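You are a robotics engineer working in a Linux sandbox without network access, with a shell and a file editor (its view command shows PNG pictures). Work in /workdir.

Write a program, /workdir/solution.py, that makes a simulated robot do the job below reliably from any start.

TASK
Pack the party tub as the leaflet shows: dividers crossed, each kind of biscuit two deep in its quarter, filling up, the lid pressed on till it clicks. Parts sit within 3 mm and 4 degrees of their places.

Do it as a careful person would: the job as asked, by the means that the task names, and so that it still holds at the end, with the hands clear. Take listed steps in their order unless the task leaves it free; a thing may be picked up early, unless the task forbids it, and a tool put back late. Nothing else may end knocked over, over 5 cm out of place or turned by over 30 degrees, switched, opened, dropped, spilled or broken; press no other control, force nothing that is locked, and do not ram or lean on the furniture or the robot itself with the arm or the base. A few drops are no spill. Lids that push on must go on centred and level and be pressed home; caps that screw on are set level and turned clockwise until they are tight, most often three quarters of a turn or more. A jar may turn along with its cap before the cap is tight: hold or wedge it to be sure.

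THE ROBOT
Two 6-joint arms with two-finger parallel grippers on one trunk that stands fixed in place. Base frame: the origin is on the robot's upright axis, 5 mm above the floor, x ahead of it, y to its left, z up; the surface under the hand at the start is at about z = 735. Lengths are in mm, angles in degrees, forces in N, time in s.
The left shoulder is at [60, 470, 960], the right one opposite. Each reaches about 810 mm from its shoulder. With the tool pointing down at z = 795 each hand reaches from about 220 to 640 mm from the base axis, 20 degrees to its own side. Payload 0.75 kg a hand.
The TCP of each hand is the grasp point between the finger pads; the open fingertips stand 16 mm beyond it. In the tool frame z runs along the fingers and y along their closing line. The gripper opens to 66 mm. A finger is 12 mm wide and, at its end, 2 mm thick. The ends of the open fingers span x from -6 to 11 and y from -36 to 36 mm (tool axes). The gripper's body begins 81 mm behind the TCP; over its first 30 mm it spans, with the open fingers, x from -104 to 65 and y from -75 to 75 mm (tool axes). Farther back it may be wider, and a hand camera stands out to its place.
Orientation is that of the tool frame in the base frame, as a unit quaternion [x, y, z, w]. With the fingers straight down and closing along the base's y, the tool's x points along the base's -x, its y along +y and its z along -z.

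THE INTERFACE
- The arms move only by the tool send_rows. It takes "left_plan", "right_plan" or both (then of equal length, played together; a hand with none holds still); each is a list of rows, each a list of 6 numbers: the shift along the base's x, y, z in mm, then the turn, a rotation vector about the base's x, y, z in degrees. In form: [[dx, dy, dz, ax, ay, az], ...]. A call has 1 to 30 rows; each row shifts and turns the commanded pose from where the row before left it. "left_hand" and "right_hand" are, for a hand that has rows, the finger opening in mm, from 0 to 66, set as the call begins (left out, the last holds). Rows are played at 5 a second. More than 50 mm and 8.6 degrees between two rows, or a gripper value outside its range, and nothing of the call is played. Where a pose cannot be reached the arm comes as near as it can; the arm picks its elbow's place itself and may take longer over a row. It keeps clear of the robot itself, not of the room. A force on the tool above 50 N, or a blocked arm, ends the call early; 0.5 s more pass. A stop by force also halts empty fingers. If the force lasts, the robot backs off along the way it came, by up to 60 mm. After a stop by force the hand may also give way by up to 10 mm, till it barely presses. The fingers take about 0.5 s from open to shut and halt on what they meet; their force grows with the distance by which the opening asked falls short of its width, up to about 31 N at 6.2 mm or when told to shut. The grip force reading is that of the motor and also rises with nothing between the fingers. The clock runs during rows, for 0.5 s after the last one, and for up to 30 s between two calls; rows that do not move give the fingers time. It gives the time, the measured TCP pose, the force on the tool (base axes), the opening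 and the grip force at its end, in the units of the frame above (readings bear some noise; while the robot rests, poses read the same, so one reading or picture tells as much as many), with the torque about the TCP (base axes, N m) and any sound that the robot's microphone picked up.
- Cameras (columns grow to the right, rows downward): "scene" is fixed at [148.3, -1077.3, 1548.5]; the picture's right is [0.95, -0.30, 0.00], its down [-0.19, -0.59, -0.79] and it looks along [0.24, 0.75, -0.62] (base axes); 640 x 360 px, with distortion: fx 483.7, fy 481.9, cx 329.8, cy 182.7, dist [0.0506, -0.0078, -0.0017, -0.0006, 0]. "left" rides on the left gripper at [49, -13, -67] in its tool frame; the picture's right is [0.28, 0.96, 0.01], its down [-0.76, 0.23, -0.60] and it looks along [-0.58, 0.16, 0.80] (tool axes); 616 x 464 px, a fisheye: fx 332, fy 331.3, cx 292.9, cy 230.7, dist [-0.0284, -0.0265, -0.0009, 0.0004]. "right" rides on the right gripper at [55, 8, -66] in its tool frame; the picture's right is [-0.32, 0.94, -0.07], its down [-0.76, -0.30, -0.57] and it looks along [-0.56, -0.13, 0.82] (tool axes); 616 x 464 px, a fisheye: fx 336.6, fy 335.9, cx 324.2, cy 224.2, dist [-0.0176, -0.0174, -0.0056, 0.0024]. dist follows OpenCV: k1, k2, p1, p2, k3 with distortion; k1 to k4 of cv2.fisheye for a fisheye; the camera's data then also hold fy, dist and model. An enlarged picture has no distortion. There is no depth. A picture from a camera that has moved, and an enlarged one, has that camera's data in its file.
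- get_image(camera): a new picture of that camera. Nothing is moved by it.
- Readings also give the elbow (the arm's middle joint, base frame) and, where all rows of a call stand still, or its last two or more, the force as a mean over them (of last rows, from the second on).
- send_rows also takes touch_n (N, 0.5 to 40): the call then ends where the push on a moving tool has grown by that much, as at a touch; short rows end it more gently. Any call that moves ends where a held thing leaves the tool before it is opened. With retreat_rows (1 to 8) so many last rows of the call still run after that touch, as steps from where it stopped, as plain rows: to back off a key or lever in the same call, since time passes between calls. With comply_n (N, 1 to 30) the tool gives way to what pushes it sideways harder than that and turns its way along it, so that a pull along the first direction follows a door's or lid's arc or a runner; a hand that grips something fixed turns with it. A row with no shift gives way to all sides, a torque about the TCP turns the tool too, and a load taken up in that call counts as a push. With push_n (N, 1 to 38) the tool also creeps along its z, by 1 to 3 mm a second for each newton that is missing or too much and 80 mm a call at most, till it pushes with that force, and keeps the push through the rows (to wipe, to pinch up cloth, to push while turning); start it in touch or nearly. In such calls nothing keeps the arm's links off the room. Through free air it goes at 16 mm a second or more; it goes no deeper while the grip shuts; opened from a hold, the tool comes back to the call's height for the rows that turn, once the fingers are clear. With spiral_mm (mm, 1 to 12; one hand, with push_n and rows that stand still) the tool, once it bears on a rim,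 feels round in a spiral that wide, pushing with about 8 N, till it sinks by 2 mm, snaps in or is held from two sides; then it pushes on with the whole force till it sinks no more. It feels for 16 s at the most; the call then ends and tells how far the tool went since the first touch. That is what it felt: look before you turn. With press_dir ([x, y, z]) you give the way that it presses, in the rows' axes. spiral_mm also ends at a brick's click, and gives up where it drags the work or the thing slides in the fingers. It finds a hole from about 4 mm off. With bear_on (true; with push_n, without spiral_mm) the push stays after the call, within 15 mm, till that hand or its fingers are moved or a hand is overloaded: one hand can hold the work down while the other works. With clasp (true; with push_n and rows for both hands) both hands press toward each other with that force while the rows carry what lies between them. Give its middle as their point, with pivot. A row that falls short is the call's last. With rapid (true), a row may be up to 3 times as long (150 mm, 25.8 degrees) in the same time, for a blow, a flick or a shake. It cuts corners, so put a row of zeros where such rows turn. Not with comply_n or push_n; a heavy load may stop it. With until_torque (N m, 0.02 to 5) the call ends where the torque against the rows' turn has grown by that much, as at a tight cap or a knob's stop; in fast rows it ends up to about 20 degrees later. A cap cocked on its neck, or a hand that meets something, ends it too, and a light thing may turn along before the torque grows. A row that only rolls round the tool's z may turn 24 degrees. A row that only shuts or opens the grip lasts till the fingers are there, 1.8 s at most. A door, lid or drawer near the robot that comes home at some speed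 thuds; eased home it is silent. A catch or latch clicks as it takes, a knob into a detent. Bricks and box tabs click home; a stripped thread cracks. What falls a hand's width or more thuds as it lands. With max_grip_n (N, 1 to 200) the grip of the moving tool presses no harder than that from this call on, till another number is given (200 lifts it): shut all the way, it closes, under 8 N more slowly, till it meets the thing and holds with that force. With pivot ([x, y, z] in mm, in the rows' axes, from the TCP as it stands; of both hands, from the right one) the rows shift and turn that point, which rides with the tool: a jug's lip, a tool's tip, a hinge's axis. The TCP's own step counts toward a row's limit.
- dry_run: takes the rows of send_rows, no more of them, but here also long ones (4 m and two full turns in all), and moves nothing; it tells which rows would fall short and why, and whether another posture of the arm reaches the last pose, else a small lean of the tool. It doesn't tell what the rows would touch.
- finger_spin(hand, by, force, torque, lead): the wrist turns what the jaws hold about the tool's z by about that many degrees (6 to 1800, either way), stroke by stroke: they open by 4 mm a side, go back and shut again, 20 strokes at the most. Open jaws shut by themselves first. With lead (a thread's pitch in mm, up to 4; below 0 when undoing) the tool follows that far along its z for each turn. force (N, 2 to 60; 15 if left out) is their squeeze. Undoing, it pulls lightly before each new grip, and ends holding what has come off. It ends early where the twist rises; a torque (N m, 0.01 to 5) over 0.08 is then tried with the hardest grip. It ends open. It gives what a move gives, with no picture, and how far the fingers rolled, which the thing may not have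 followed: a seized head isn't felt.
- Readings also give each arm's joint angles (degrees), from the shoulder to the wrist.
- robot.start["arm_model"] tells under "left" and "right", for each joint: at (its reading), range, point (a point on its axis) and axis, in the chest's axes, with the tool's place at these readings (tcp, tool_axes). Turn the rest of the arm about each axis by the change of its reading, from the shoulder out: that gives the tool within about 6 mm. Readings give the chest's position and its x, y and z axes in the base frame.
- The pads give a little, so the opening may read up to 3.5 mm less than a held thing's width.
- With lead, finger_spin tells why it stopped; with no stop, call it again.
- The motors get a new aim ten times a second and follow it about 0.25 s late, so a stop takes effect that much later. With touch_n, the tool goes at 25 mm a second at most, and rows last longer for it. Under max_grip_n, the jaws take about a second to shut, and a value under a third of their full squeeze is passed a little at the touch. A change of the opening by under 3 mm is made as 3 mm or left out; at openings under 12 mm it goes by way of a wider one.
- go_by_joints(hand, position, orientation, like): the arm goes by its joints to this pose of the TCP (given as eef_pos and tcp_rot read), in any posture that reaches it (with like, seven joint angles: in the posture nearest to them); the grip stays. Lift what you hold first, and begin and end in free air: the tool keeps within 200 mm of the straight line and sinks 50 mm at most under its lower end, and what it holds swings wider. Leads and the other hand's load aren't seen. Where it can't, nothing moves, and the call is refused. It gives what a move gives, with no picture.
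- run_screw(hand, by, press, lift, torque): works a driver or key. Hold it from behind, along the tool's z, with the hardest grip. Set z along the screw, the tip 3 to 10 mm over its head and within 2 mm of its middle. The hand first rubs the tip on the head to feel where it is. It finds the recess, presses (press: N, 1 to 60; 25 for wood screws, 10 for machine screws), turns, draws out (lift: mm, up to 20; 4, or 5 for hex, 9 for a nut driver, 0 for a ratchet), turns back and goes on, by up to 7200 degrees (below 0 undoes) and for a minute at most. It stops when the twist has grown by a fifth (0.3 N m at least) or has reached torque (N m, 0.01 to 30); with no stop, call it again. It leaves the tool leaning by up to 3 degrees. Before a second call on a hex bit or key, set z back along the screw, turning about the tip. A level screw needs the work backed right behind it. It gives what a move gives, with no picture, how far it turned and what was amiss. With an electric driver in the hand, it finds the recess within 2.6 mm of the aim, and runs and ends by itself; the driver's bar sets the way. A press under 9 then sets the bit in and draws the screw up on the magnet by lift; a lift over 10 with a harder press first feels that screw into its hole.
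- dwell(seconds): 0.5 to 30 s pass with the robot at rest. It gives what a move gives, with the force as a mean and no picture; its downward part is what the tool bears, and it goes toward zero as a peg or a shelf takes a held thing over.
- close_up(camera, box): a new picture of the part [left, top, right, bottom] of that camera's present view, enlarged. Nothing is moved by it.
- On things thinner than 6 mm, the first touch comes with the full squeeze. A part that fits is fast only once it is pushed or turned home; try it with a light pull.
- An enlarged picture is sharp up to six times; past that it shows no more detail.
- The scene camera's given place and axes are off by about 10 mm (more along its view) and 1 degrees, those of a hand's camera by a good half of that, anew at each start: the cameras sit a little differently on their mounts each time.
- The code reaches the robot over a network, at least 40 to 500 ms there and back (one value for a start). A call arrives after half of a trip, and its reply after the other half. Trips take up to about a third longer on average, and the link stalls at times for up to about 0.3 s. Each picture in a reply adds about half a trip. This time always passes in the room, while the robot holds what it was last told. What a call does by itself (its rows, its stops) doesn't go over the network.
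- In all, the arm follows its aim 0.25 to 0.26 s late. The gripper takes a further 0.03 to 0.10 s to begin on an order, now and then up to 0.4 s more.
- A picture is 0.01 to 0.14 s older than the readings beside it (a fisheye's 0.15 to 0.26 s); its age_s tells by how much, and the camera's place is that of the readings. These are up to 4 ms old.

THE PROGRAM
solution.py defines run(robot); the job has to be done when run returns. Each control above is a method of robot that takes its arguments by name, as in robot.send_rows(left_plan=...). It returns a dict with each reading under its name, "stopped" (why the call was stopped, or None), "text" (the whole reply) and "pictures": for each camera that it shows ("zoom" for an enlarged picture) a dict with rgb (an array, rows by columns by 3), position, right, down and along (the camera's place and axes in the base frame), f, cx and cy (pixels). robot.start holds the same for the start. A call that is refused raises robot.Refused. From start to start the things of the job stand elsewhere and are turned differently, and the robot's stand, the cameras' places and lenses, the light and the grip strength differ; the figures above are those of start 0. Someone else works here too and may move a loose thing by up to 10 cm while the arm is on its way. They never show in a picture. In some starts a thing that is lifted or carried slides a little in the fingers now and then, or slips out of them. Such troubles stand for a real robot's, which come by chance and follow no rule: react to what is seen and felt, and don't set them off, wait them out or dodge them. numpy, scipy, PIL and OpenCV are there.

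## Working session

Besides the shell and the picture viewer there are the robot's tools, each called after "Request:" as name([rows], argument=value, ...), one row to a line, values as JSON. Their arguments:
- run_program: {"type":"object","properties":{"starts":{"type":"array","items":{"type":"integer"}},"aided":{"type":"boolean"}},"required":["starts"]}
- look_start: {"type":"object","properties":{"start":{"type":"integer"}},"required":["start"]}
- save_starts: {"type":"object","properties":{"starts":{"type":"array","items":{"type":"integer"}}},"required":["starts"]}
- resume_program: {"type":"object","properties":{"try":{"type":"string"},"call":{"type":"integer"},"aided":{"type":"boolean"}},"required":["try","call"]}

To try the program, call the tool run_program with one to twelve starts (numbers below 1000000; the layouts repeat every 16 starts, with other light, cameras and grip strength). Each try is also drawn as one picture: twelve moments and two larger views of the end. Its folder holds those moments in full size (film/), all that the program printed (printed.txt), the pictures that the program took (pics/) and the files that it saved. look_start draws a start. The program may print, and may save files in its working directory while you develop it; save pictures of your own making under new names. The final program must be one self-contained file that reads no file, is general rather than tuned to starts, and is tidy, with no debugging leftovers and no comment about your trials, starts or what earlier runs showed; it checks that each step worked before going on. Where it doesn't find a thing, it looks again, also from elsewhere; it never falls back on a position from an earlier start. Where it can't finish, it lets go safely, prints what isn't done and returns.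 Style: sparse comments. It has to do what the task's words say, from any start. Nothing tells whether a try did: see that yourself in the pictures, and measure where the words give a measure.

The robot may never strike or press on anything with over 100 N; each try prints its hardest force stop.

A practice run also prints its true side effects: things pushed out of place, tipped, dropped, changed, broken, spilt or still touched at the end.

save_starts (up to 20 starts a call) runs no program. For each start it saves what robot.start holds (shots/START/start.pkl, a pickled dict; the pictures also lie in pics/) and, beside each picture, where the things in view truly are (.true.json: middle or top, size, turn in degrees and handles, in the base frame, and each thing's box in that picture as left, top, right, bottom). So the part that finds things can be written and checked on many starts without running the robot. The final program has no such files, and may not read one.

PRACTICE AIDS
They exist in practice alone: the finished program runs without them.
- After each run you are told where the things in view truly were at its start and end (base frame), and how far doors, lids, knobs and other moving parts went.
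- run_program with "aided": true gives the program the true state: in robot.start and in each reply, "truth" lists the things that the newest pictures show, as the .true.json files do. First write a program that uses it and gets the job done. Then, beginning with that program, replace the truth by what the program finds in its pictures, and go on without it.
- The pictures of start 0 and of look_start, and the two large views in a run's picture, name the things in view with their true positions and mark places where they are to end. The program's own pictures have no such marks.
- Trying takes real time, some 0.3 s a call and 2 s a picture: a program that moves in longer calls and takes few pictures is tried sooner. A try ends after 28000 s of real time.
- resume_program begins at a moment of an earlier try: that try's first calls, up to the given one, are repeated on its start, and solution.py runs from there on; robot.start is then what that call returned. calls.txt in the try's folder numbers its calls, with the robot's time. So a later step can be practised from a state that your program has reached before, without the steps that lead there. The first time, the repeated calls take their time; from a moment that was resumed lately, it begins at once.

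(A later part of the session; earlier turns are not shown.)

```bash
cd /workdir && cat src/a_geom.py src/b_view.py src/c_shapes.py src/d_world.py
```

```text
"""Packs the party tub: crossed dividers, two layers of biscuits as on the leaflet, lid pressed on."""
import itertools
from functools import partial

import cv2
import numpy as np
from scipy import ndimage
from scipy.spatial.transform import Rotation

UP = np.array([0.0, 0.0, 1.0])


class Failed(Exception):
    """A step could not be done."""


# ---------------------------------------------------------------- geometry

def rot(vec):
    return cv2.Rodrigues(np.radians(np.asarray(vec, float)))[0]


def rotvec(R):
    return Rotation.from_matrix(R).as_rotvec(degrees=True)


def rot_y(angle):
    c, s = np.cos(np.radians(angle)), np.sin(np.radians(angle))
    return np.array([[c, 0, s], [0, 1, 0], [-s, 0, c]])


def rot_z(angle):
    c, s = np.cos(np.radians(angle)), np.sin(np.radians(angle))
    return np.array([[c, -s, 0], [s, c, 0], [0, 0, 1]])


def upright_on(normal):
    """A turn whose z is this normal."""
    across = unit(np.cross(np.eye(3)[np.argmin(abs(normal))], normal))
    return np.c_[across, np.cross(normal, across), normal]


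def frame(R=None, p=(0, 0, 0)):
    T = np.eye(4)
    if R is not None:
        T[:3, :3] = R
    T[:3, 3] = p
    return T


def inverse(T):
    return frame(T[:3, :3].T, -T[:3, :3].T @ T[:3, 3])


def apply(T, points):
    return np.asarray(points, float) @ T[:3, :3].T + T[:3, 3]


def shifted(T, shift):
    return frame(T[:3, :3], T[:3, 3] + shift)


def nudged(T, step):
    """T shifted, and turned about its own origin, along the axes of its parent."""
    return frame(rot(step[3:6]) @ T[:3, :3], T[:3, 3] + step[:3])


def difference(A, B):
    """The step that nudges B onto A."""
    return np.r_[A[:3, 3] - B[:3, 3], rotvec(A[:3, :3] @ B[:3, :3].T)]


def yaw_of(T):
    return np.degrees(np.arctan2(T[1, 0], T[0, 0]))


def tilt_of(T):
    return angle_between(T[:3, 2], UP)


def wrap(angle, period=360.0):
    return (angle + period / 2) % period - period / 2


def norm(v):
    return np.linalg.norm(v, axis=-1)


def unit(v):
    return v / np.maximum(norm(v), 1e-9)[..., None]


def angle_between(a, b):
    return np.degrees(np.arccos(np.clip(a @ b, -1, 1)))


def ramp(values, zero, one):
    return np.clip((values - zero) / (one - zero), 0, 1)
# ---------------------------------------------------------------- pictures

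def given_pose(picture):
    u, _, vt = np.linalg.svd(np.c_[picture["right"], picture["down"], picture["along"]])
    return frame(u @ vt, picture["position"])


class View:
    """A picture, its lens, and colour channels in which a wanted edge is a step of about 1."""

    def __init__(self, picture, camera):
        self.camera = camera + " camera"
        self.focal = np.array([picture["f"], picture.get("fy", picture["f"])], float)
        self.centre = np.array([picture["cx"], picture["cy"]], float)
        self.fisheye = picture.get("model") == "fisheye"
        self.dist = picture.get("dist")

        rgb = cv2.GaussianBlur(np.asarray(picture["rgb"], np.float32), (0, 0), 0.7) + 4
        some = rgb[::4, ::4].reshape(-1, 3)
        paleness = some.min(1) * (some.max(1) < 245)
        some = some[paleness >= np.percentile(paleness, 72)]
        self.rgb = rgb / np.median(some, 0)
        self.size = np.array(rgb.shape[1::-1])
        self.hidden = np.zeros(rgb.shape[:2], np.float32)
        r, g, b = cv2.split(self.rgb)
        light = (r + g + b) / 3
        self.channels = {
            "light": light / 0.4,
            "dark": -light / 0.4,
            "shine": np.log(light) / 0.2,
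            "tint": np.clip(np.log((b + g) / (2 * r)), -0.12, 0.12) / 0.03,
            "red": (r + b - 2 * g) / (light + 0.03),
            "pale": -(r - b) / (r + b + 0.03) / 0.25,
            "colour": np.sqrt(((r - g) ** 2 + (g - b) ** 2 + (b - r) ** 2) / 2) / (light + 0.05) / 0.35,
        }
        self.channels["warm"] = -self.channels["tint"]
        murky = (light < 0.3) | (self.channels["colour"] > 0.6)
        self.murky = cv2.dilate(murky.astype(np.float32), np.ones((5, 5), np.uint8))

    def project(self, points):
        """Pixels of points in the camera's frame."""
        x, y, z = np.moveaxis(np.asarray(points, float), -1, 0)
        d = self.dist
        if self.fisheye:
            r = np.hypot(x, y) + 1e-9
            t = np.arctan2(r, z)
            t2 = np.minimum(t, 1.2) ** 2
            gain = t * (1 + t2 * (d[0] + t2 * (d[1] + t2 * (d[2] + t2 * d[3])))) / r
            x, y = x * gain, y * gain
        else:
            x, y = x / np.maximum(z, 1.0), y / np.maximum(z, 1.0)
            if d is not None:
                r2 = np.minimum(x * x + y * y, 2.0)
                gain = 1 + r2 * (d[0] + r2 * (d[1] + r2 * d[4]))
                x, y = (x * gain + 2 * d[2] * x * y + d[3] * (r2 + 2 * x * x),
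                        y * gain + d[2] * (r2 + 2 * y * y) + 2 * d[3] * x * y)
        return np.stack([x, y], -1) * self.focal + self.centre

    def cover(self, channel):
        return self.hidden + self.murky if channel == "tint" else self.hidden

    def patch(self, points, margin):
        """A mask of the convex outline of these camera-frame points."""
        mask = np.zeros_like(self.hidden)
        if points[:, 2].min() > 5:
            hull = cv2.convexHull(np.clip(self.project(points), -5000, 5000).astype(np.int32))
            cv2.fillConvexPoly(mask, hull, 1.0)
            cv2.polylines(mask, [hull], True, 1.0, 2 * margin)
        return mask


def sample(image, pixels):
    """Values of the image at these pixels, NaN outside it."""
    grid = np.clip(pixels, -9, 9999).reshape(len(pixels), -1, 2).astype(np.float32)
    values = cv2.remap(image, grid, None, cv2.INTER_LINEAR, borderMode=cv2.BORDER_CONSTANT,
                       borderValue=(np.nan,) * 3)
    return values.reshape(pixels.shape[:-1] + image.shape[2:])


# ---------------------------------------------------------------- fitting outlines
# An outline is a list of (channel, pieces, roughness in mm). A piece of edge is three points:
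# its middle, its end, and a point on the side where the channel is higher.

def line(start, end, side, count):
    start, end = np.asarray(start, float), np.asarray(end, float)
    middle = start + (np.arange(count)[:, None] + 0.5) / count * (end - start)
    return np.stack([middle, middle + (end - start) / (2 * count), middle + side], 1)


def ring(radius, z, count):
    angle = np.arange(count) * 2 * np.pi / count
    return np.c_[radius * np.cos(angle), radius * np.sin(angle), np.full(count, z)]


def silhouette(points, eye):
    """Index pairs of the edges that bound the convex hull of the points as seen from the eye."""
    rays = unit(points - eye)
    rays = rays @ upright_on(unit(rays.mean(0)))
    flat = rays[:, :2] / np.maximum(rays[:, 2:], 0.05)
    order = cv2.convexHull(flat.astype(np.float32), returnPoints=False).ravel()
    return list(zip(order, np.roll(order, -1)))


def edge_normals(pixels):
    normal = unit((pixels[:, 1] - pixels[:, 0])[:, ::-1] * [1, -1])
    return normal * np.where(((pixels[:, 2] - pixels[:, 0]) * normal).sum(1) < 0, -1, 1)[:, None]


def find_edges(view, channel, pieces, reach):
    """Searches across each piece (camera frame) for its step: pixels, normals, seen and found flags."""
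    pixels = view.project(pieces)
    along, normal = pixels[:, 1] - pixels[:, 0], edge_normals(pixels)
    offsets = np.arange(-np.ceil(reach) - 3, np.ceil(reach) + 3.1, 0.5)
    grid = (pixels[:, 0, None, None] + offsets[None, :, None, None] * normal[:, None, None]
            + np.linspace(-1, 1, 9)[None, None, :, None] * along[:, None, None])
    blocked = ndimage.maximum_filter1d(~(sample(view.cover(channel), grid).max(2) < 0.5), 7, axis=1)
    colours = np.nan_to_num(sample(view.rgb, grid).mean(2))
    slopes = 7 * ndimage.gaussian_filter1d(colours, 2.0, order=1, axis=1, mode="nearest")
    steps = norm(slopes) / 0.2
    if channel != "any":
        profile = np.nan_to_num(sample(view.channels[channel], grid).mean(2))
        # a divider has much the colour of the table, so any edge counts for something
        steps = np.maximum(7 * ndimage.gaussian_filter1d(profile, 2.4, order=1, axis=1, mode="nearest"),
                           0.6 * np.tanh(steps) * (channel in ("pale", "warm", "shine")))

    def peak(strength, weight):
        crest = (strength >= np.roll(strength, 1, 1)) & (strength >= np.roll(strength, -1, 1))
        score = strength * weight * crest * ~blocked * (abs(offsets) <= reach + 0.5)
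        best = np.clip(score.argmax(1), 5, len(offsets) - 6)
        low, top, high = (strength[rows, best + i] for i in (-1, 0, 1))
        fine = np.clip(0.25 * (low - high) / np.minimum(low - 2 * top + high, -1e-9), -0.5, 0.5)
        return best, offsets[best] + fine, top * (score[rows, best] > 0)

    rows = np.arange(len(pieces))
    best, offset, height = peak(steps, np.exp(-0.5 * (offsets / reach) ** 2))
    if channel != "tint":
        # colour ratios put a blurred edge too far into its darker side
        contrast = colours[rows, best + 5] - colours[rows, best - 5]
        _, exact, sharp = peak((slopes * contrast[:, None]).sum(2), abs(offsets - offset[:, None]) <= 2)
        offset = np.where(sharp > 0.01, exact, offset)
    seen = ~blocked[:, len(offsets) // 2]
    return pixels[:, 0] + offset[:, None] * normal, normal, seen, seen & (height > 0.25)


class Fit:
    """The pose, in the camera's frame, that lays a shape's outline on the picture's edges."""

    def __init__(self, view, shape, start, expected, spread, reach):
        stiffness = np.linalg.inv(spread)
        self.pose = start
        while True:
            outline = shape(inverse(self.pose)[:3, 3])
            points = np.concatenate([pieces[:, 0] for _, pieces, _ in outline])
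            roughness = np.concatenate([np.full(len(pieces), rough) for _, pieces, rough in outline])
            placed = apply(self.pose, points)
            moves = np.stack([view.project(placed + 0.1 * e) - view.project(placed) for e in np.eye(3)], 2) * 10
            inside = (abs(view.project(placed) / view.size - 0.5) < 0.5).all(1)
            per_mm = np.median(np.sqrt((moves[inside] ** 2).sum((1, 2)) / 2)) if inside.any() else 1.0
            search = np.clip(reach * per_mm, 2.0, 40.0)
            edges = [find_edges(view, c, apply(self.pose, p), search) for c, p, _ in outline]
            pixels, normals, seen, found = (np.concatenate(column) for column in zip(*edges))
            gradient = np.einsum("ni,nij->nj", normals, moves)
            noise = np.hypot(0.35, roughness * norm(gradient))
            jacobian = np.c_[gradient, np.radians(np.cross(placed - self.pose[:3, 3], gradient))]
            # neighbouring pieces share their errors
            weight = found / noise ** 2 * min(1.0, 24 / max(found.sum(), 1))
            for _ in range(5):
                miss = ((view.project(apply(self.pose, points)) - pixels) * normals).sum(1) * found
                robust = weight / (1 + (miss / np.maximum(1.5 * noise, search / 4)) ** 2)
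                self.information = jacobian.T @ (jacobian * robust[:, None])
                self.pull = jacobian.T @ (robust * miss)
                step = -np.linalg.solve(self.information + stiffness,
                                        self.pull + stiffness @ difference(self.pose, expected))
                self.pose = nudged(self.pose, step)
                self.pull += self.information @ step
            if reach < 0.8:
                break
            reach *= 0.65
        self.points, self.seen = points, seen
        self.matched = found & (abs(miss) < 2.5 * noise)
        self.count = int(self.matched.sum())
        self.support = float((found / (1 + (miss / (1.5 * noise)) ** 2)).sum())
        self.share = self.count / max(seen.sum(), 1)
        away = difference(self.pose, expected)
        self.surprise = float(np.sqrt(away @ stiffness @ away))
# ---------------------------------------------------------------- shapes
# Sizes are those of a tub 160 mm wide; the scale of the set at hand is estimated from the pictures.
# Each shape has its origin in the middle of its foot and gives the outline seen from an eye.

TUB_HALF, TUB_MOUTH_HALF, TUB_FOOT_HALF, TUB_HEIGHT, TUB_FLOOR = 80.0, 77.6, 75.1, 46.8, 3.3
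DIVIDER_HALF, DIVIDER_HEIGHT = 76.15, 34.0
LID_HALF, LID_PANE_HALF, LID_RIM, LID_SEAT = 80.9, 68.85, 9.8, 39.6
KNOB_RADIUS, KNOB_TOP = 16.2, 31.9
KNOB = np.r_[ring(KNOB_RADIUS, 10.5, 16), ring(11.8, KNOB_TOP, 16)]
BISCUIT_RADIUS, BISCUIT_HEIGHT, FILLING_RADIUS = 20.65, 12.0, 8.95
BOARD_TOP, TRAY_FLOOR = 8.0, 3.6
BISCUIT_MIDDLE, DIVIDER_MIDDLE = BISCUIT_HEIGHT / 2 * UP, DIVIDER_HEIGHT / 2 * UP
# the lowest corners of the gripper's body and camera, in the tool's frame
HAND_CORNERS = np.array([[x, side * y, z] for side in (-1, 1) for x, y, z in (
    (-106, 35, -79), (-70, 35, -79), (-35, 77, -79), (35, 77, -79), (72, 32, -56), (24, 55, -31), (-24, 55, -31))])
SIDES = [rot_z(90 * i) for i in range(4)]


def box(xs, ys, zs):
    """Points along the long (x) edges of a box."""
    return np.array(list(itertools.product(np.linspace(*xs, 5), ys, zs)), float)


def tub_shape(eye):
    pieces = []
    for R in SIDES:
        x, _, z = eye @ R
        band = abs(TUB_FOOT_HALF + (x - TUB_FOOT_HALF) * TUB_HEIGHT / z - TUB_HALF)
        if x < TUB_HALF or band > 5:
            down = [TUB_FOOT_HALF - TUB_HALF, 0, -TUB_HEIGHT]
            pieces.append(line([TUB_HALF, -70, TUB_HEIGHT], [TUB_HALF, 70, TUB_HEIGHT], unit(np.array(down)), 10) @ R.T)
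            if band > 5:
                pieces.append(line([TUB_FOOT_HALF, -66, 1.7], [TUB_FOOT_HALF, 66, 1.7], -unit(np.array(down)), 8) @ R.T)
        if x > TUB_HALF + 3:
            pieces.append(line([TUB_MOUTH_HALF, -68, TUB_HEIGHT], [TUB_MOUTH_HALF, 68, TUB_HEIGHT], [1, 0, 0], 14) @ R.T)
    return [("tint", np.concatenate(pieces), 0.3)]


def divider_shape(eye, slot, channel):
    """slot is 1 for the divider slotted from above, -1 for the other, 0 for the long edges alone."""
    h, end, face = DIVIDER_HEIGHT, DIVIDER_HALF, np.copysign(1.5, eye[1])
    slant = abs(eye[1]) / np.hypot(eye[1], eye[2])
    count, roughness = (7, 0.25) if eye[2] > 130 else (14, 0.15)
    edges, crease, ends, cut = [], [], [], []
    for s in (-1, 1):
        low = 0 if abs(eye[1]) > 1.5 else h
        edges.append(line([5 * s, -face, h], [(end - 4) * s, -face, h], [0, face, 0], count))
        edges.append(line([5 * s, face, low], [(end - 6) * s, face, low], [0, -face, 0], count))
        if channel != "pale" and slant > 0.11:
            crease.append(line([5 * s, face, h], [(end - 4) * s, face, h], [0, -face, 0], count))
        if eye[0] * s < end:
            ends += 2 * [line([end * s, -1, h], [end * s, 1, h], [-s, 0, 0], 1)]
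        if slant > 0.12:
            ends.append(line([end * s, face, h / 2], [end * s, face, h - 3], [-s, 0, 0], 2 + 2 * (slant > 0.45)))
        if slant > 0.2:
            cut.append(line([1.7 * s, face, 17 + slot], [1.7 * s, face, 17 + 13 * slot], [s, 0, 0], 3))
        if slot > 0 and eye[0] * s > -0.1 * eye[2]:
            x, z = (3.4, h) if eye[0] * s > 0.42 * (eye[2] - h) else (1.7, h - 4)
            cut += 2 * [line([x * s, -1.2, z], [x * s, 1.2, z], [s, 0, 0], 1)]
        elif slot > 0:
            cut.append(line([1.7 * s, -face, 24], [1.7 * s, -face, 30], [s, 0, 0], 2))
    marks = [("any", np.concatenate(pieces), rough) for pieces, rough in ((ends, 0.4), (cut, 0.12)) if pieces and slot]
    return [(name, np.concatenate(pieces), roughness) for name, pieces in ((channel, edges), ("any", crease)) if pieces] + marks


def flat_divider_shape(eye, slot):
    h, end, face = DIVIDER_HEIGHT, DIVIDER_HALF, np.copysign(1.5, eye[1])
    half = np.r_[line([5, face, 0], [end - 6, face, 0], UP, 7), line([5, face, h], [end - 6, face, h], -UP, 7),
                 line([end, face, 5], [end, face, h - 5], [-1, 0, 0], 5),
                 line([1.7, face, 17 + slot], [1.7, face, 17 + 13 * slot], [1, 0, 0], 3)]
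    return [("shine", np.r_[half, half * [-1, 1, 1]], 0.2)]


def round_outline(points, eye):
    """Pieces along the silhouette of a convex body."""
    middle = points.mean(0)
    return np.concatenate([line(points[i], points[j], 0.1 * (middle - (points[i] + points[j]) / 2), 1)
                           for i, j in silhouette(points, eye)])


def lid_shape(eye):
    pieces = []
    for R in SIDES:
        x = (eye @ R)[0]
        if x < LID_HALF:
            pieces.append(line([LID_HALF, -72, 9.3], [LID_HALF, 72, 9.3], [-1, 0, 0], 10) @ R.T)
        pieces.append(line([LID_PANE_HALF, -64, 10.1], [LID_PANE_HALF, 64, 10.1], [1, 0, 0], 10) @ R.T)
    return [("red", np.concatenate(pieces), 0.2), ("red", round_outline(KNOB, eye), 0.35)]


def biscuit_shape(eye, stretch, channel):
    body = np.r_[ring(BISCUIT_RADIUS, 1.6, 24), ring(BISCUIT_RADIUS, 9.8, 24)]
    outline = [(channel, round_outline(body @ stretch, eye), 0.7)]
    if unit(eye)[2] > 0.45:
        outline.append(("any", round_outline(ring(FILLING_RADIUS, 10.5, 16) @ stretch, eye), 0.35))
    return outline


def finger_corners(opening, side, length=40.0):
    """The tapered end of a finger, in the tool's frame."""
    return np.array([[x + dx * h, side * (opening / 2 + y + (dy + twist * front) * h), 16 - h]
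                     for h in (0, length)
                     for front, (x, dx) in enumerate(((-1.47, -0.36), (8.38, 0.2)))
                     for y, dy, twist in ((-0.05, 0.101, 0.01), (1.95, 0.425, 0.016))])


def knuckle_corners(opening, side):
    return np.array([[x, side * (opening / 2 + y), z]
                     for half, inner, outer, z in ((16, 4, 18, -22), (20, 4, 32, -29), (24, 6, 34, -44))
                     for x in (-half, half) for y in (inner, outer)])


def finger_points(opening):
    """Points along the edges of both fingers and across their tips."""
    tips, roots = np.moveaxis([finger_corners(opening, side, 54).reshape(2, 4, 3) for side in (-1, 1)], 1, 0)
    return np.r_[np.linspace(tips, roots, 37).reshape(-1, 3), np.linspace(tips[:, :2], tips[:, 2:], 5).reshape(-1, 3)]


def finger_shape(eye, opening):
    """Seen from the side, the two fingers merge into one wedge."""
    pieces, fingers, apart = [], [finger_corners(opening, side) for side in (-1, 1)], abs(eye[1]) < 40
    for corners in fingers if apart else [np.concatenate(fingers)]:
        for i, j in silhouette(corners, eye):
            a, b = corners[i], corners[j]
            if max(a[2], b[2]) > 0 and norm(b - a) > 4:
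                pieces.append(line(a + unit(b - a), b - unit(b - a), 0.2 * (corners.mean(0) - (a + b) / 2),
                                   8 if norm(b - a) > 20 else 3))
    return [("dark", np.concatenate(pieces), 0.03 if apart else 0.5)]
# ---------------------------------------------------------------- kinematics

SHOULDERS = {"left": np.array([60.0, 470.0, 960.0]), "right": np.array([60.0, -470.0, 960.0])}
JOINT_SIGNS = {"left": np.array([-1, 1, 1, -1, 1, -1]), "right": np.ones(6)}
UPPER_ARM, FOREARM, HAND = np.array([59.55, 0.0, 300.0]), 300.0, 199.8


def forward(side, q):
    R = rot_z(q[0]) @ rot_y(q[1])
    p = SHOULDERS[side] + R @ UPPER_ARM
    R = R @ rot_y(q[2])
    p = p + R[:, 2] * FOREARM
    R = R @ rot_z(q[3]) @ rot_y(q[4]) @ rot_z(q[5])
    return frame(R, p + R[:, 2] * HAND)


def wrist_of(side, T):
    return T[:3, 3] - HAND * T[:3, 2] - SHOULDERS[side]


def backward(side, T):
    """Joint angles, elbow up, for a tool pose."""
    wrist, upper = wrist_of(side, T), norm(UPPER_ARM)
    crank = np.arctan2(UPPER_ARM[0], UPPER_ARM[2])
    bend = np.arccos(np.clip((wrist @ wrist - upper ** 2 - FOREARM ** 2) / (2 * upper * FOREARM), -1, 1))
    lean = np.arctan2(norm(wrist[:2]), wrist[2]) - np.arctan2(FOREARM * np.sin(bend), upper + FOREARM * np.cos(bend))
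    arm = np.degrees([np.arctan2(wrist[1], wrist[0]), lean - crank, bend + crank])
    M = (rot_z(arm[0]) @ rot_y(arm[1] + arm[2])).T @ T[:3, :3]
    hand = [np.arctan2(M[1, 2], M[0, 2]), np.arccos(np.clip(M[2, 2], -1, 1)), np.arctan2(M[2, 1], -M[2, 0])]
    return np.r_[arm, np.degrees(hand)]


def read_joints(reply, side):
    """The joint readings, refined by the finer reading of the tool's pose."""
    q = np.delete(np.array(reply[side + "_joint angles"], float), 2) * JOINT_SIGNS[side]
    pose = forward(side, q)
    read = frame(Rotation.from_quat(reply[side + "_tcp_rot"]).as_matrix(), reply[side + "_eef_pos"])
    weight = np.repeat([0.5, 0.85], 3)
    jacobian = np.array([difference(forward(side, q + 0.01 * e), pose) * weight / 0.01 for e in np.eye(6)])
    return q + np.linalg.solve(jacobian @ jacobian.T + np.eye(6), jacobian @ (difference(read, pose) * weight))


# ---------------------------------------------------------------- where things are

def spread(across, up, tilt, turn):
    return np.array([across, across, up, tilt, tilt, turn], float)


ARM_WANDER = spread(1.1, 1.0, 0.3, 0.2)


class World:
    """A Kalman filter over the errors of the arms and cameras, the parts' scale and the things' poses."""

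    def __init__(self, start):
        self.mean, self.cov, self.slots, self.links = np.zeros(0), np.zeros((0, 0)), {}, {}
        self.joints = {side: read_joints(start, side) for side in SHOULDERS}
        self.declare("scale", [0.05])
        self.link("table", None, frame(p=(0, 0, 738)), spread(0, 10, 0.1, 0))
        self.link("scene camera", None, given_pose(start["pictures"]["scene"]), spread(12, 12, 1, 1))
        for side in SHOULDERS:
            self.declare(side + " joints", [1.2, 1.5, 1.5, 2.5, 2.5, 2.5, 4, 4, 4])
            self.declare(side, ARM_WANDER)
            mount = inverse(forward(side, self.joints[side])) @ given_pose(start["pictures"][side])
            self.link(side + " camera", side, mount, spread(6, 6, 0.45, 0.45))

    def __getitem__(self, name):
        return self.mean[self.slots[name]]

    def declare(self, name, deviations):
        """Starts a block of the state afresh, at zero."""
        if name not in self.slots:
            self.slots[name] = np.arange(len(deviations)) + len(self.mean)
            self.mean = np.pad(self.mean, (0, len(deviations)))
            self.cov = np.pad(self.cov, (0, len(deviations)))
        self.fade(name, 0.0, deviations)

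    def fade(self, name, keep, deviations):
        slot = self.slots[name]
        self.mean[slot] *= keep
        self.cov[slot] *= keep
        self.cov[:, slot] *= keep
        self.cov[slot, slot] += np.square(deviations)

    def link(self, name, parent, anchor, deviations):
        self.links[name] = parent, anchor
        self.declare(name, deviations)

    def moved(self, side, joints):
        keep = np.exp(-norm(joints - self.joints[side]) / 60)
        self.fade(side, keep, ARM_WANDER * np.sqrt(1 - keep ** 2))
        self.joints[side] = joints

    @property
    def scale(self):
        return 1 + self["scale"][0]

    def pose(self, name, seen_from=None):
        if seen_from is not None:
            return inverse(self.pose(seen_from)) @ self.pose(name)
        if name is None:
            return np.eye(4)
        if name in SHOULDERS:
            error = self[name + " joints"]
            return nudged(shifted(forward(name, self.joints[name] + error[:6]), error[6:]), self[name])
        parent, anchor = self.links[name]
        return self.pose(parent) @ nudged(anchor, self[name])

    def joints_for(self, side, T):
        """The readings at which the tool truly has this pose."""
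        error = self[side + " joints"]
        return backward(side, shifted(nudged(T, -self[side]), -error[6:])) - error[:6]

    def chain(self, name):
        if name in SHOULDERS:
            return [name, name + " joints"]
        return [] if name is None else [name] + self.chain(self.links[name][0])

    def expect(self, name, seen_from):
        """A relative pose, shrunk to the shapes' size, and its derivative by the state."""
        def relative():
            T = self.pose(name, seen_from)
            return T if name in SHOULDERS else frame(T[:3, :3], T[:3, 3] / self.scale)

        pose, jacobian = relative(), np.zeros((6, len(self.mean)))
        for block in {"scale"} | (set(self.chain(name)) ^ set(self.chain(seen_from))):
            for i in self.slots[block]:
                self.mean[i] += 1e-4
                jacobian[:, i] = difference(relative(), pose) / 1e-4
                self.mean[i] -= 1e-4
        return pose, jacobian

    def doubt(self, name, seen_from):
        """Standard deviations of a relative pose."""
        _, jacobian = self.expect(name, seen_from)
        return np.sqrt(np.diag(jacobian @ self.cov @ jacobian.T))

    def fit(self, view, name, shape, start=None, reach=None):
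        expected, jacobian = self.expect(name, view.camera)
        cov = jacobian @ self.cov @ jacobian.T + np.diag(np.square(spread(0.1, 0.1, 0.03, 0.03)))
        if reach is None:
            reach = np.clip(2.5 * np.sqrt(cov[0, 0] + cov[1, 1]), 2.0, 12.0)
        return Fit(view, shape, expected if start is None else start, expected, cov, reach)

    def accept(self, view, name, fit):
        expected, jacobian = self.expect(name, view.camera)
        cross = self.cov @ jacobian.T
        gain = cross @ np.linalg.inv(np.eye(6) + fit.information @ jacobian @ cross)
        self.mean -= gain @ (fit.information @ difference(expected, fit.pose) + fit.pull)
        self.cov -= gain @ fit.information @ cross.T
        self.cov = (self.cov + self.cov.T) / 2
```

```bash
cd /workdir && cat src/f_arm.py; cat dev/trace.py
```

```text
# ---------------------------------------------------------------- moving an arm

REACH = 580.0
PLATFORM_FRONT, PLATFORM_HALF, PLATFORM_TOP = 175.0, 605.0, 835.0
TREMOR = np.array([0.08, 0.12, 0.16, 0.16, 0.15, 0.16])
COMPLIANCE = np.array([0, 0.011, 0.0073, 0, 0, 0])
FINGERTIP = np.array([3.4, 0.0, 16.0])
TOUCH, SOFT_GRIP, EDGE_GRIP, FULL_GRIP = 0.22, 4, 12, 200
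GRIP_STEP = 3.0


def pointing(heading, pitch=0.0, roll=0.0):
    """The tool pointing down with its camera looking along the heading, the fingers pitched that way."""
    return rot_z(heading) @ rot_y(180 - pitch) @ rot([roll, 0, 0])


def tips_at(R, point):
    return frame(R, point - R @ FINGERTIP)


def backed(T, distance):
    return T @ frame(p=-distance * UP)


class Arm:
    """Friction makes each joint trail its command by some slack, so the command leads by as much."""

    def __init__(self, robot, world, side):
        self.robot, self.world, self.side = robot, world, side
        self.reply = robot.start
        self.clicked = False
        self.held, self.span = None, 0.0
        self.command = self.joints - self.sag(self.joints)
        self.friction = np.array([0.13, 1.22, 0.37, 0.12, 0.25, 0.16])
        # for each joint, the covariance of its command and its friction
        self.cov = np.array([np.diag([0.1, (0.2 * f) ** 2]) for f in self.friction])

    @property
    def joints(self):
        return self.world.joints[self.side]

    @property
    def pose(self):
        return self.world.pose(self.side)

    @property
    def tips(self):
        return apply(self.pose, FINGERTIP)

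    @property
    def opening(self):
        return self.reply[self.side + "_opening"]

    def bearing(self, point):
        x, y = (point - SHOULDERS[self.side])[:2]
        return np.degrees(np.arctan2(y, x))

    def reaches(self, T):
        q = self.world.joints_for(self.side, T)
        T = forward(self.side, q)
        wrist, body = wrist_of(self.side, T), apply(T, [0, 0, -95])
        front, half = (177, 350) if body[2] > 940 else (222, PLATFORM_HALF + 35)
        clear = body[0] > front + max(50 * abs(T[0, 1]), -36 * T[0, 0]) or abs(body[1]) > half
        return (clear and 130 < norm(wrist[:2]) and norm(wrist) < REACH
                and abs(q[3]) < 80 and 6 < q[4] < 120 and abs(q[5]) < 165)

    def barrier(self, *poses):
        """An endless cost unless the arm reaches all these poses."""
        return 0 if all(self.reaches(T) for T in poses) else np.inf

    def load(self, q):
        return norm(wrist_of(self.side, forward(self.side, q))[:2]) / 500

    def slack(self, q):
        return self.friction * [1, 0.3 + 0.7 * self.load(q), 1, 1, 1, 1]

    def sag(self, q):
        return np.array([0, 1.42 * self.load(q), max(1.1 * np.sin(np.radians(q[1] + q[2])) - 0.58, 0), 0, 0, 0])

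    def send(self, rows, opening=None, **options):
        options[self.side + "_plan"] = np.round(rows, 4).tolist()
        if opening is not None:
            options[self.side + "_hand"] = float(np.clip(opening, 0, 66))
        self.reply = self.robot.send_rows(**options)
        self.clicked |= any(word in str(self.reply.get("heard")) for word in ("snap", "click"))
        for side in SHOULDERS:
            self.world.moved(side, read_joints(self.reply, side))
        return self.reply

    def follow(self, path, in_touch=False, **options):
        """Plays joint waypoints. Returns why the move was stopped, if it was."""
        q, run, commands = self.joints, np.zeros(6), [self.command]
        for target in path:
            step = target - q
            step *= (step * run > 0) | (abs(step) > 0.6 * TREMOR)
            run = np.where(run * step < 0, step, run + step)
            q = q + step
            commands.append(target - self.sag(target) + np.sign(run) * self.slack(target))
        rows = []
        for a, b in zip(commands, commands[1:]):
            row = difference(forward(self.side, b), forward(self.side, a))
            parts = int(max(norm(row[:3]) / 48, norm(row[3:]) / 8.3)) + 1
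            rows += [row / parts] * parts
        rows += [np.zeros(6)] * 2
        for part in np.array_split(rows, np.ceil(len(rows) / 30)):
            if self.send(part, **options)["stopped"]:
                self.forget_command()
                return self.reply["stopped"]
        self.cov[:, 0, 0] += TREMOR ** 2 * (0.06 + norm(commands[-1] - self.command) / 100)
        self.cov[:, 0, 0] += "out of reach" in self.reply["text"]
        self.command = commands[-1]
        if not in_touch:
            self.learn(np.sign(run) * ((run + self.joints - q) * np.sign(run) > TREMOR))
        return None

    def learn(self, dragged):
        slack = self.slack(self.joints)
        lead = self.command - self.joints + self.sag(self.joints)
        for j in range(6):
            way = dragged[j] or np.sign(lead[j]) * (abs(lead[j]) > slack[j])
            if way:
                effect = np.array([-1.0, way * slack[j] / self.friction[j]])
                gain = self.cov[j] @ effect / (effect @ self.cov[j] @ effect + TREMOR[j] ** 2)
                change = gain * (lead[j] - way * slack[j])
                self.command[j] += change[0]
                self.friction[j] = max(self.friction[j] + change[1], 0.02)
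                self.cov[j] -= np.outer(gain, effect @ self.cov[j])

    def forget_command(self):
        self.command = self.joints - self.sag(self.joints)
        self.cov[:, 0, 0] = 4.0

    def glide(self, *poses, step=30.0, **options):
        """Moves along straight lines through these poses."""
        path = [self.joints]
        for T in poses:
            start, goal = path[-1], self.world.joints_for(self.side, T)
            A, B = forward(self.side, start), forward(self.side, goal)
            turn = max(norm(difference(B, A)[3:]), abs(goal[5] - start[5]) / 1.5)
            count = int(max(norm(B[:3, 3] - A[:3, 3]) / step, turn / 7.5)) + 1
            for t in np.arange(1, count + 1) / count:
                q = backward(self.side, frame(unit(((1 - t) * A + t * B)[:3, :3].T).T, ((1 - t) * A + t * B)[:3, 3]))
                path.append(np.r_[q[:5], (1 - t) * start[5] + t * goal[5]])
        return self.follow(path[1:], **options)

    def miss(self, T, lever=40.0, upright=0.5):
        """How far the tool is from a pose, in mm, counting turns at the end of a lever."""
        error = difference(T, self.pose)
        return norm(np.r_[error[:2], upright * error[2], lever * np.radians(error[3:])])

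    def go(self, *poses, within=None, lever=40.0, upright=0.5, **options):
        """Glides through the poses and, if asked, corrects until it is near enough to the last one."""
        stopped = self.glide(*poses, **options)
        for attempt in range(10):
            if stopped:
                raise Failed(f"the {self.side} arm was stopped: {stopped}")
            if self.held and not self.feels(self.span / 2):
                raise Failed(f"the {self.held} has left the fingers")
            if within is None or self.miss(poses[-1], lever, upright) < within + 0.04 * attempt ** 2:
                return
            if self.reply.get(self.side + "_mean force", self.reply[self.side + "_force"])[2] > 10:
                break
            stopped = self.glide(poses[-1])
        raise Failed(f"the {self.side} arm did not get to its place")

    def grip(self, opening, force=None):
        options = {} if force is None else {"max_grip_n": force}
        self.send(np.zeros((4, 6)), opening, **options)

    def grip_forces(self):
        """The present reading and then fresh ones, as they are noisy."""
        for i in range(7):
            yield (self.send(np.zeros((1, 6))) if i else self.reply)[self.side + "_grip_force"]

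    def feels(self, least_width):
        return self.opening > least_width and any(force > TOUCH for force in self.grip_forces())

    def pinch(self, width):
        """Closes on a soft thing by position, a millimetre deeper each time, until it is felt.
        Shutting on it would dent it, as a low limit on the force is passed at the touch."""
        start, left_out, enough = width + 2.1, 0, 0.5
        for _ in range(24):
            before = self.opening
            steps = (before - start) / GRIP_STEP
            if steps < -0.5 or abs(steps - round(steps)) > 0.23:
                self.grip(start + GRIP_STEP * np.ceil(steps + 1), FULL_GRIP)
                continue
            # asked for less than its least step, the gripper makes that step, or none, and bears down no further
            self.grip(before - (0.68 + 0.05 * left_out) * GRIP_STEP, FULL_GRIP)
            near = self.opening < width + 1.2 or next(self.grip_forces()) > TOUCH
            force = np.mean(list(self.grip_forces())) if near else 0
            if force > enough:
                return
            left_out = (left_out + 1) * (before - self.opening < 1)
            start -= steps < 0.5 and not left_out
            # a step must not begin in touch
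            if force > TOUCH:
                start, enough = self.opening + 2.1, TOUCH

    def press(self, force):
        """Bears straight down from where the tool is, loading only the joints that carry the force."""
        q = self.joints
        drop = np.array([forward(self.side, q)[2, 3] - forward(self.side, q + 0.01 * e)[2, 3] for e in np.eye(6)])
        strain = force * drop / 0.01 * COMPLIANCE
        goal = q - self.sag(q) + strain + np.clip(strain, 0, self.slack(q)) * [0, 1, 0, 0, 0, 0]
        row = difference(forward(self.side, goal), forward(self.side, self.command))
        self.command = goal
        if self.send([row / 6] * 6 + [np.zeros(6)] * 4)["stopped"]:
            self.forget_command()

# ======== development tracing (never part of the final file)
import pickle, os, time, traceback, zlib
MARK=[0]
np.set_printoptions(precision=1, suppress=True, linewidth=200, floatmode='fixed')
LOG=[]; TXT=open('trace.txt','w'); CALLS=[0]; TRUTH={}
def say(*a): print(f'[{CALLS[0]}]',*a,file=TXT,flush=True)
SNAPS={}; JOB=[]
def snapshot(j):
    w=dict(j.world.__dict__); w['cov']=w['cov'].copy()
    th={n:('TUB' if t is TUB else 'LID' if t is LID else 'FALLEN_LID' if t is FALLEN_LID else dict(t.shape.keywords)) for n,t in j.eyes.things.items()}
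    job={a:b for a,b in j.__dict__.items() if a not in('world','arms','left','right','eyes','last_used','spots')}
    return zlib.compress(pickle.dumps(dict(world=w,arms={k:{a:b for a,b in arm.__dict__.items() if a not in('robot','world','reply')} for k,arm in j.arms.items()},job=job,last=j.last_used.side,loose=j.eyes.loose,things=th)),1)
class Spy:
    def __init__(s,r):
        s._r=r; s.start=r.start; s.Refused=r.Refused; LOG.append(('start',{},r.start)); TRUTH['now']=TRUTH['start']=r.start.get('truth')
    def __getattr__(s,n):
        def f(**k):
            if CALLS[0]>1100: raise SystemError('too many calls')
            if JOB and (n!='send_rows' or LOG[-1][0]!='send_rows' or MARK[0]): SNAPS[CALLS[0]]=snapshot(JOB[0]); MARK[0]=0
            r=getattr(s._r,n)(**k); CALLS[0]+=1
            q=dict(r)
            if q.get('pictures'): q['pictures']={c:{a:(cv2.imencode('.png',b)[1] if a=='rgb' else b) for a,b in p.items()} for c,p in r['pictures'].items()}
            LOG.append((n,k,q))
            if r.get('truth'): TRUTH['now']=r['truth']
            if r.get('stopped'): say('STOPPED',r['stopped'])
            for a in r:
                if 'sound' in a or 'hear' in a: say('SOUND',a,r[a])
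            return r
        return f
VIEWS=[]
_v0=View.__init__
def _v(s,p,c):
    _v0(s,p,c); s.call=CALLS[0]; s.im=np.ascontiguousarray(np.clip(s.rgb[...,::-1]*200,0,255).astype(np.uint8)); VIEWS.append((s.call,c,s.im)); cv2.putText(s.im,f'{s.call}',(5,s.im.shape[0]-8),0,.8,(0,255,255),2)
View.__init__=_v
def _dots(im,uv,col,r=1):
    for u in np.reshape(uv,(-1,2)):
        if abs(u).max()<3000: cv2.circle(im,tuple(int(round(a*8)) for a in u),int(r*8),col,-1,cv2.LINE_AA,3)
_f0=World.fit
QUIET=[0]
def _show(view,name,f):
    say(f'   fit {view.camera[:5]} {name} n{f.count}/{f.seen.sum()} share {f.share:.2f} surprise {f.surprise:.1f}')
    if name!='trial': uv=view.project(apply(f.pose,f.points)); _dots(view.im,uv[f.seen],(0,0,255)); _dots(view.im,uv[f.matched],(255,0,255))
def _f(s,view,name,shape,start=None,reach=None):
    f=_f0(s,view,name,shape,start,reach)
    if not QUIET[0]: _show(view,name,f)
    return f
World.fit=_f
_a0=World.accept
def _a(s,view,name,f):
    if QUIET[0]==2: return _a0(s,view,name,f)
    h=view.camera.split()[0]; h=h if h in SHOULDERS else 'right'
    b=s.pose(name,h); _a0(s,view,name,f); uv=view.project(apply(f.pose,f.points)); _dots(view.im,uv[f.seen],(0,0,255)); _dots(view.im,uv[f.matched],(0,255,0))
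    say(f'      accept {name}: change in {h} frame',difference(s.pose(name,h),b),f'k {s.scale:.3f}')
World.accept=_a
_g0=Arm.go
def _g(s,*p,**k):
    n=CALLS[0]; _g0(s,*p,**k)
    if k.get('within'): say(f'   go {s.side} calls {CALLS[0]-n} err',difference(s.pose,p[-1]),'F',s.reply.get(s.side+'_mean force'))
Arm.go=_g
_p0=Arm.grip
def _p(s,*a,**k):
    _p0(s,*a,**k); say(f'   grip {a[0]:.1f}',*a[1:],'->',s.opening,s.reply[s.side+'_grip_force'])
Arm.grip=_p
def _wrap(cls,n,show=False):
    f=getattr(cls,n)
    def g(s,*a,**k):
        MARK[0]=1
        if not show: say('==',n,*[getattr(x,'side',x) for x in a if isinstance(x,(str,int,Arm))])
        r=f(s,*a,**k)
        if show: say('  ',n,'->',r)
        return r
    setattr(cls,n,g)
for _n in dir(Job):
    if _n.split('_')[0] in('survey','read','locate','find','take','fit','pass','pack','set','press','recover','hover','pick','check','nudge','draw','turn','stand','inspect','free','look','round','deliver','fetch','sort','drag','put','note','close','hand'): _wrap(Job,_n)
for _n in('read_leaflet','identify_divider','notice_biscuits','spot_divider'): _wrap(Eyes,_n,True)
def _wf(n):
    f=globals()[n]
    def g(*a,**k):
        r=f(*a,**k); say('  ',n,'->',str(r).replace('np.float64','').replace('np.int64','').replace('np.float32','')); return r
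    globals()[n]=g
_wf('slot_scores'); _wf('drawn_order')
def tell():
    T=TRUTH['now']
    tub=[t for t in T or [] if t['name']=='party tub']
    if not tub: return ''
    tub=tub[0]; k=tub['size'][0]/160; yaw=wrap(tub['yaw'],90); out=[]
    for t in T:
        p=(np.array(t['centre'])-tub['centre'])@rot_z(yaw); z=t['foot_top_z'][0]-tub['foot_top_z'][0]
        if abs(p[:2]).max()<90 and t['name'].endswith(' biscuit'): out.append(f"{t['name'][:2]} z{z:.0f} {p[:2]-np.sign(p[:2])*39.4*k} t{t['tilt']}")
    return '; '.join(out)
_l0=Job.look_into_tub
def _l(s,*a,**k):
    r=_l0(s,*a,**k); say('   TUB est','; '.join(f"{st[-1][:2]} {s.world.pose(st[-1],'tub')[:2,3]-q*s.world.scale}{'' if st[-1] in r else '?'}" for st,q in zip(s.stacks,QUARTERS) if st),'| true',tell()); return r
Job.look_into_tub=_l
PLACED=[]
_k0=Job.stack
def _k(s,name,quarter):
    arm=s.holder()
    if arm:
        w=s.world; e=apply(w.pose(name,'tub'),BISCUIT_MIDDLE*w.scale)-BISCUIT_MIDDLE*w.scale-apply(inverse(w.pose('tub')),s.biscuit_seat(quarter))
        say('   PLACE',name[:2],arm.side[0],'L',len(s.stacks[quarter]),e,f'tilt {tilt_of(w.pose(name)):.0f} pitch {180-tilt_of(arm.pose):.0f} room {s.room(arm.pose,arm.opening+4.5):.1f} toolx',w.pose(arm.side,'tub')[:2,0])
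    _k0(s,name,quarter)
Job.stack=_k
_c0=Job.note_hold
def _c(s,arm,name,*a,**k):
    say('   close_on',name,'tips in thing',apply(inverse(s.world.pose(name)),arm.tips),f'pitch {180-tilt_of(arm.pose):.0f} depth {41.3*s.world.scale-arm.opening:.1f} F',arm.reply[arm.side+'_grip_force']); _c0(s,arm,name,*a,**k)
Job.note_hold=_c
_e0=Job.lid_is_square
def _e(s):
    ok=_e0(s); T={t['name']:t for t in TRUTH['now'] or []}; r=difference(s.world.pose("lid"), s.lid_seat(s.flip))
    say('   LID est',ok,r,'| true',*([np.subtract(T['tub lid']['centre'],T['party tub']['centre'])-[0,0,32.1*s.world.scale],wrap(T['tub lid']['yaw']-T['party tub']['yaw'],90),T['tub lid']['tilt']] if 'tub lid' in T and 'party tub' in T else [])); return ok
Job.lid_is_square=_e
_s0=Eyes.fit_strays
def _s(s,shots,kind,point):
    P=_s0(s,shots,kind,point); T=TRUTH['now'] or []; tub=[t for t in T if t['name']=='party tub']; B=inverse(s.world.pose('tub')); k=s.world.scale
    tr=(lambda c:(np.array(c)-[*tub[0]['centre'][:2],tub[0]['foot_top_z'][0]])@rot_z(wrap(tub[0]['yaw'],90))) if tub else lambda c:apply(B,c)
    say('   STRAY',kind[:4],'at',apply(B,point),*[f'{apply(p,BISCUIT_MIDDLE*k)} t{tilt_of(p):.0f}' for p in P],'| true',*[f"{tr(t['centre'])} t{t['tilt']}" for t in T if t['name'].startswith(kind[:4])])
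    for p in P:
        for v,C in shots:
            for Q,c in((ring(20.65,0,24),(255,0,0)),(np.r_[ring(20.65,12,24),ring(9,12,10)],(255,255,0))): _dots(v.im,v.project(apply(C@p,Q*k)),c)
    return P
Eyes.fit_strays=_s
_h0=Eyes.track_held
def _h(s,view,arm):
    QUIET[0]=1; r=_h0(s,view,arm); QUIET[0]=0; say('   held',arm.held,r,'slide',s.world[arm.side+' grip']); return r
Eyes.track_held=_h
_ts0=Eyes.track_from_side
def _ts(s,c,arm):
    QUIET[0]=1; _ts0(s,c,arm); QUIET[0]=0; say('   side',arm.held,'slide',s.world[arm.side+' grip'][[0,2,4]])
Eyes.track_from_side=_ts
_w00=Job.watch
def _w01(s,arm):
    r=_w00(s,arm); T=TRUTH['now'] or []; tub=[t for t in T if t['name']=='party tub']; ds=[t for t in T if t['name']=='tub divider']
    if arm.held in SLOTS:
        E=s.world.pose(arm.held,'tub'); o=[]
        if tub and ds:
            tub=tub[0]; yaw=wrap(tub['yaw'],90); d=min(ds,key=lambda t:norm(t['centre']-s.place(arm.held,17*UP))+50*((t['tilt']>90)!=(SLOTS[arm.held]<0)))
            o=[(np.array(d['centre'])-[*tub['centre'][:2],tub['foot_top_z'][0]])@rot_z(yaw),wrap(d['yaw']-yaw,90),d['tilt']]
        say('   DIV',r,'ends',apply(inverse(s.divider_seat(arm.held,0)),s.place(arm.held,[[-76,0,0],[76,0,0]]))[:,1],apply(E,17*s.world.scale*UP),'%.1f %.1f'%(wrap(yaw_of(E),90),tilt_of(E)),'| true',*o)
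    return r
Job.watch=_w01
_t0=Eyes.track_tub
def _t(s,*a):
    QUIET[0]=1; r=_t0(s,*a); QUIET[0]=0; return r
Eyes.track_tub=_t
_b0=Eyes.believe
def _b(s,view,name,f,*a):
    if QUIET[0]: _show(view,name,f)
    return _b0(s,view,name,f,*a)
Eyes.believe=_b
_j0=Job.__init__
def _j(s,r): _j0(s,r); JOB[:]=[s]
Job.__init__=_j
_print=print
def print(*a,**k):
    if 'file' not in k: say('!!',*a); a=(f'[{CALLS[0]}]',)+tuple(str(x).replace('; the commanded pose is now the measured one','').replace('pack quarter ','q')[:130] for x in a)
    _print(*a,**k)
_run=run
def run(robot):
    try: _run(Spy(robot))
    except Exception: traceback.print_exc(); say(traceback.format_exc())
    pickle.dump(dict(SNAPS,spots=JOB[0].spots if JOB else []),open('snaps.pkl','wb'))
    pickle.dump(LOG,open('log.pkl','wb'))
    pickle.dump([(n,c,cv2.imencode('.jpg',im,[1,92])[1]) for n,c,im in VIEWS],open('views.pkl','wb'))
```

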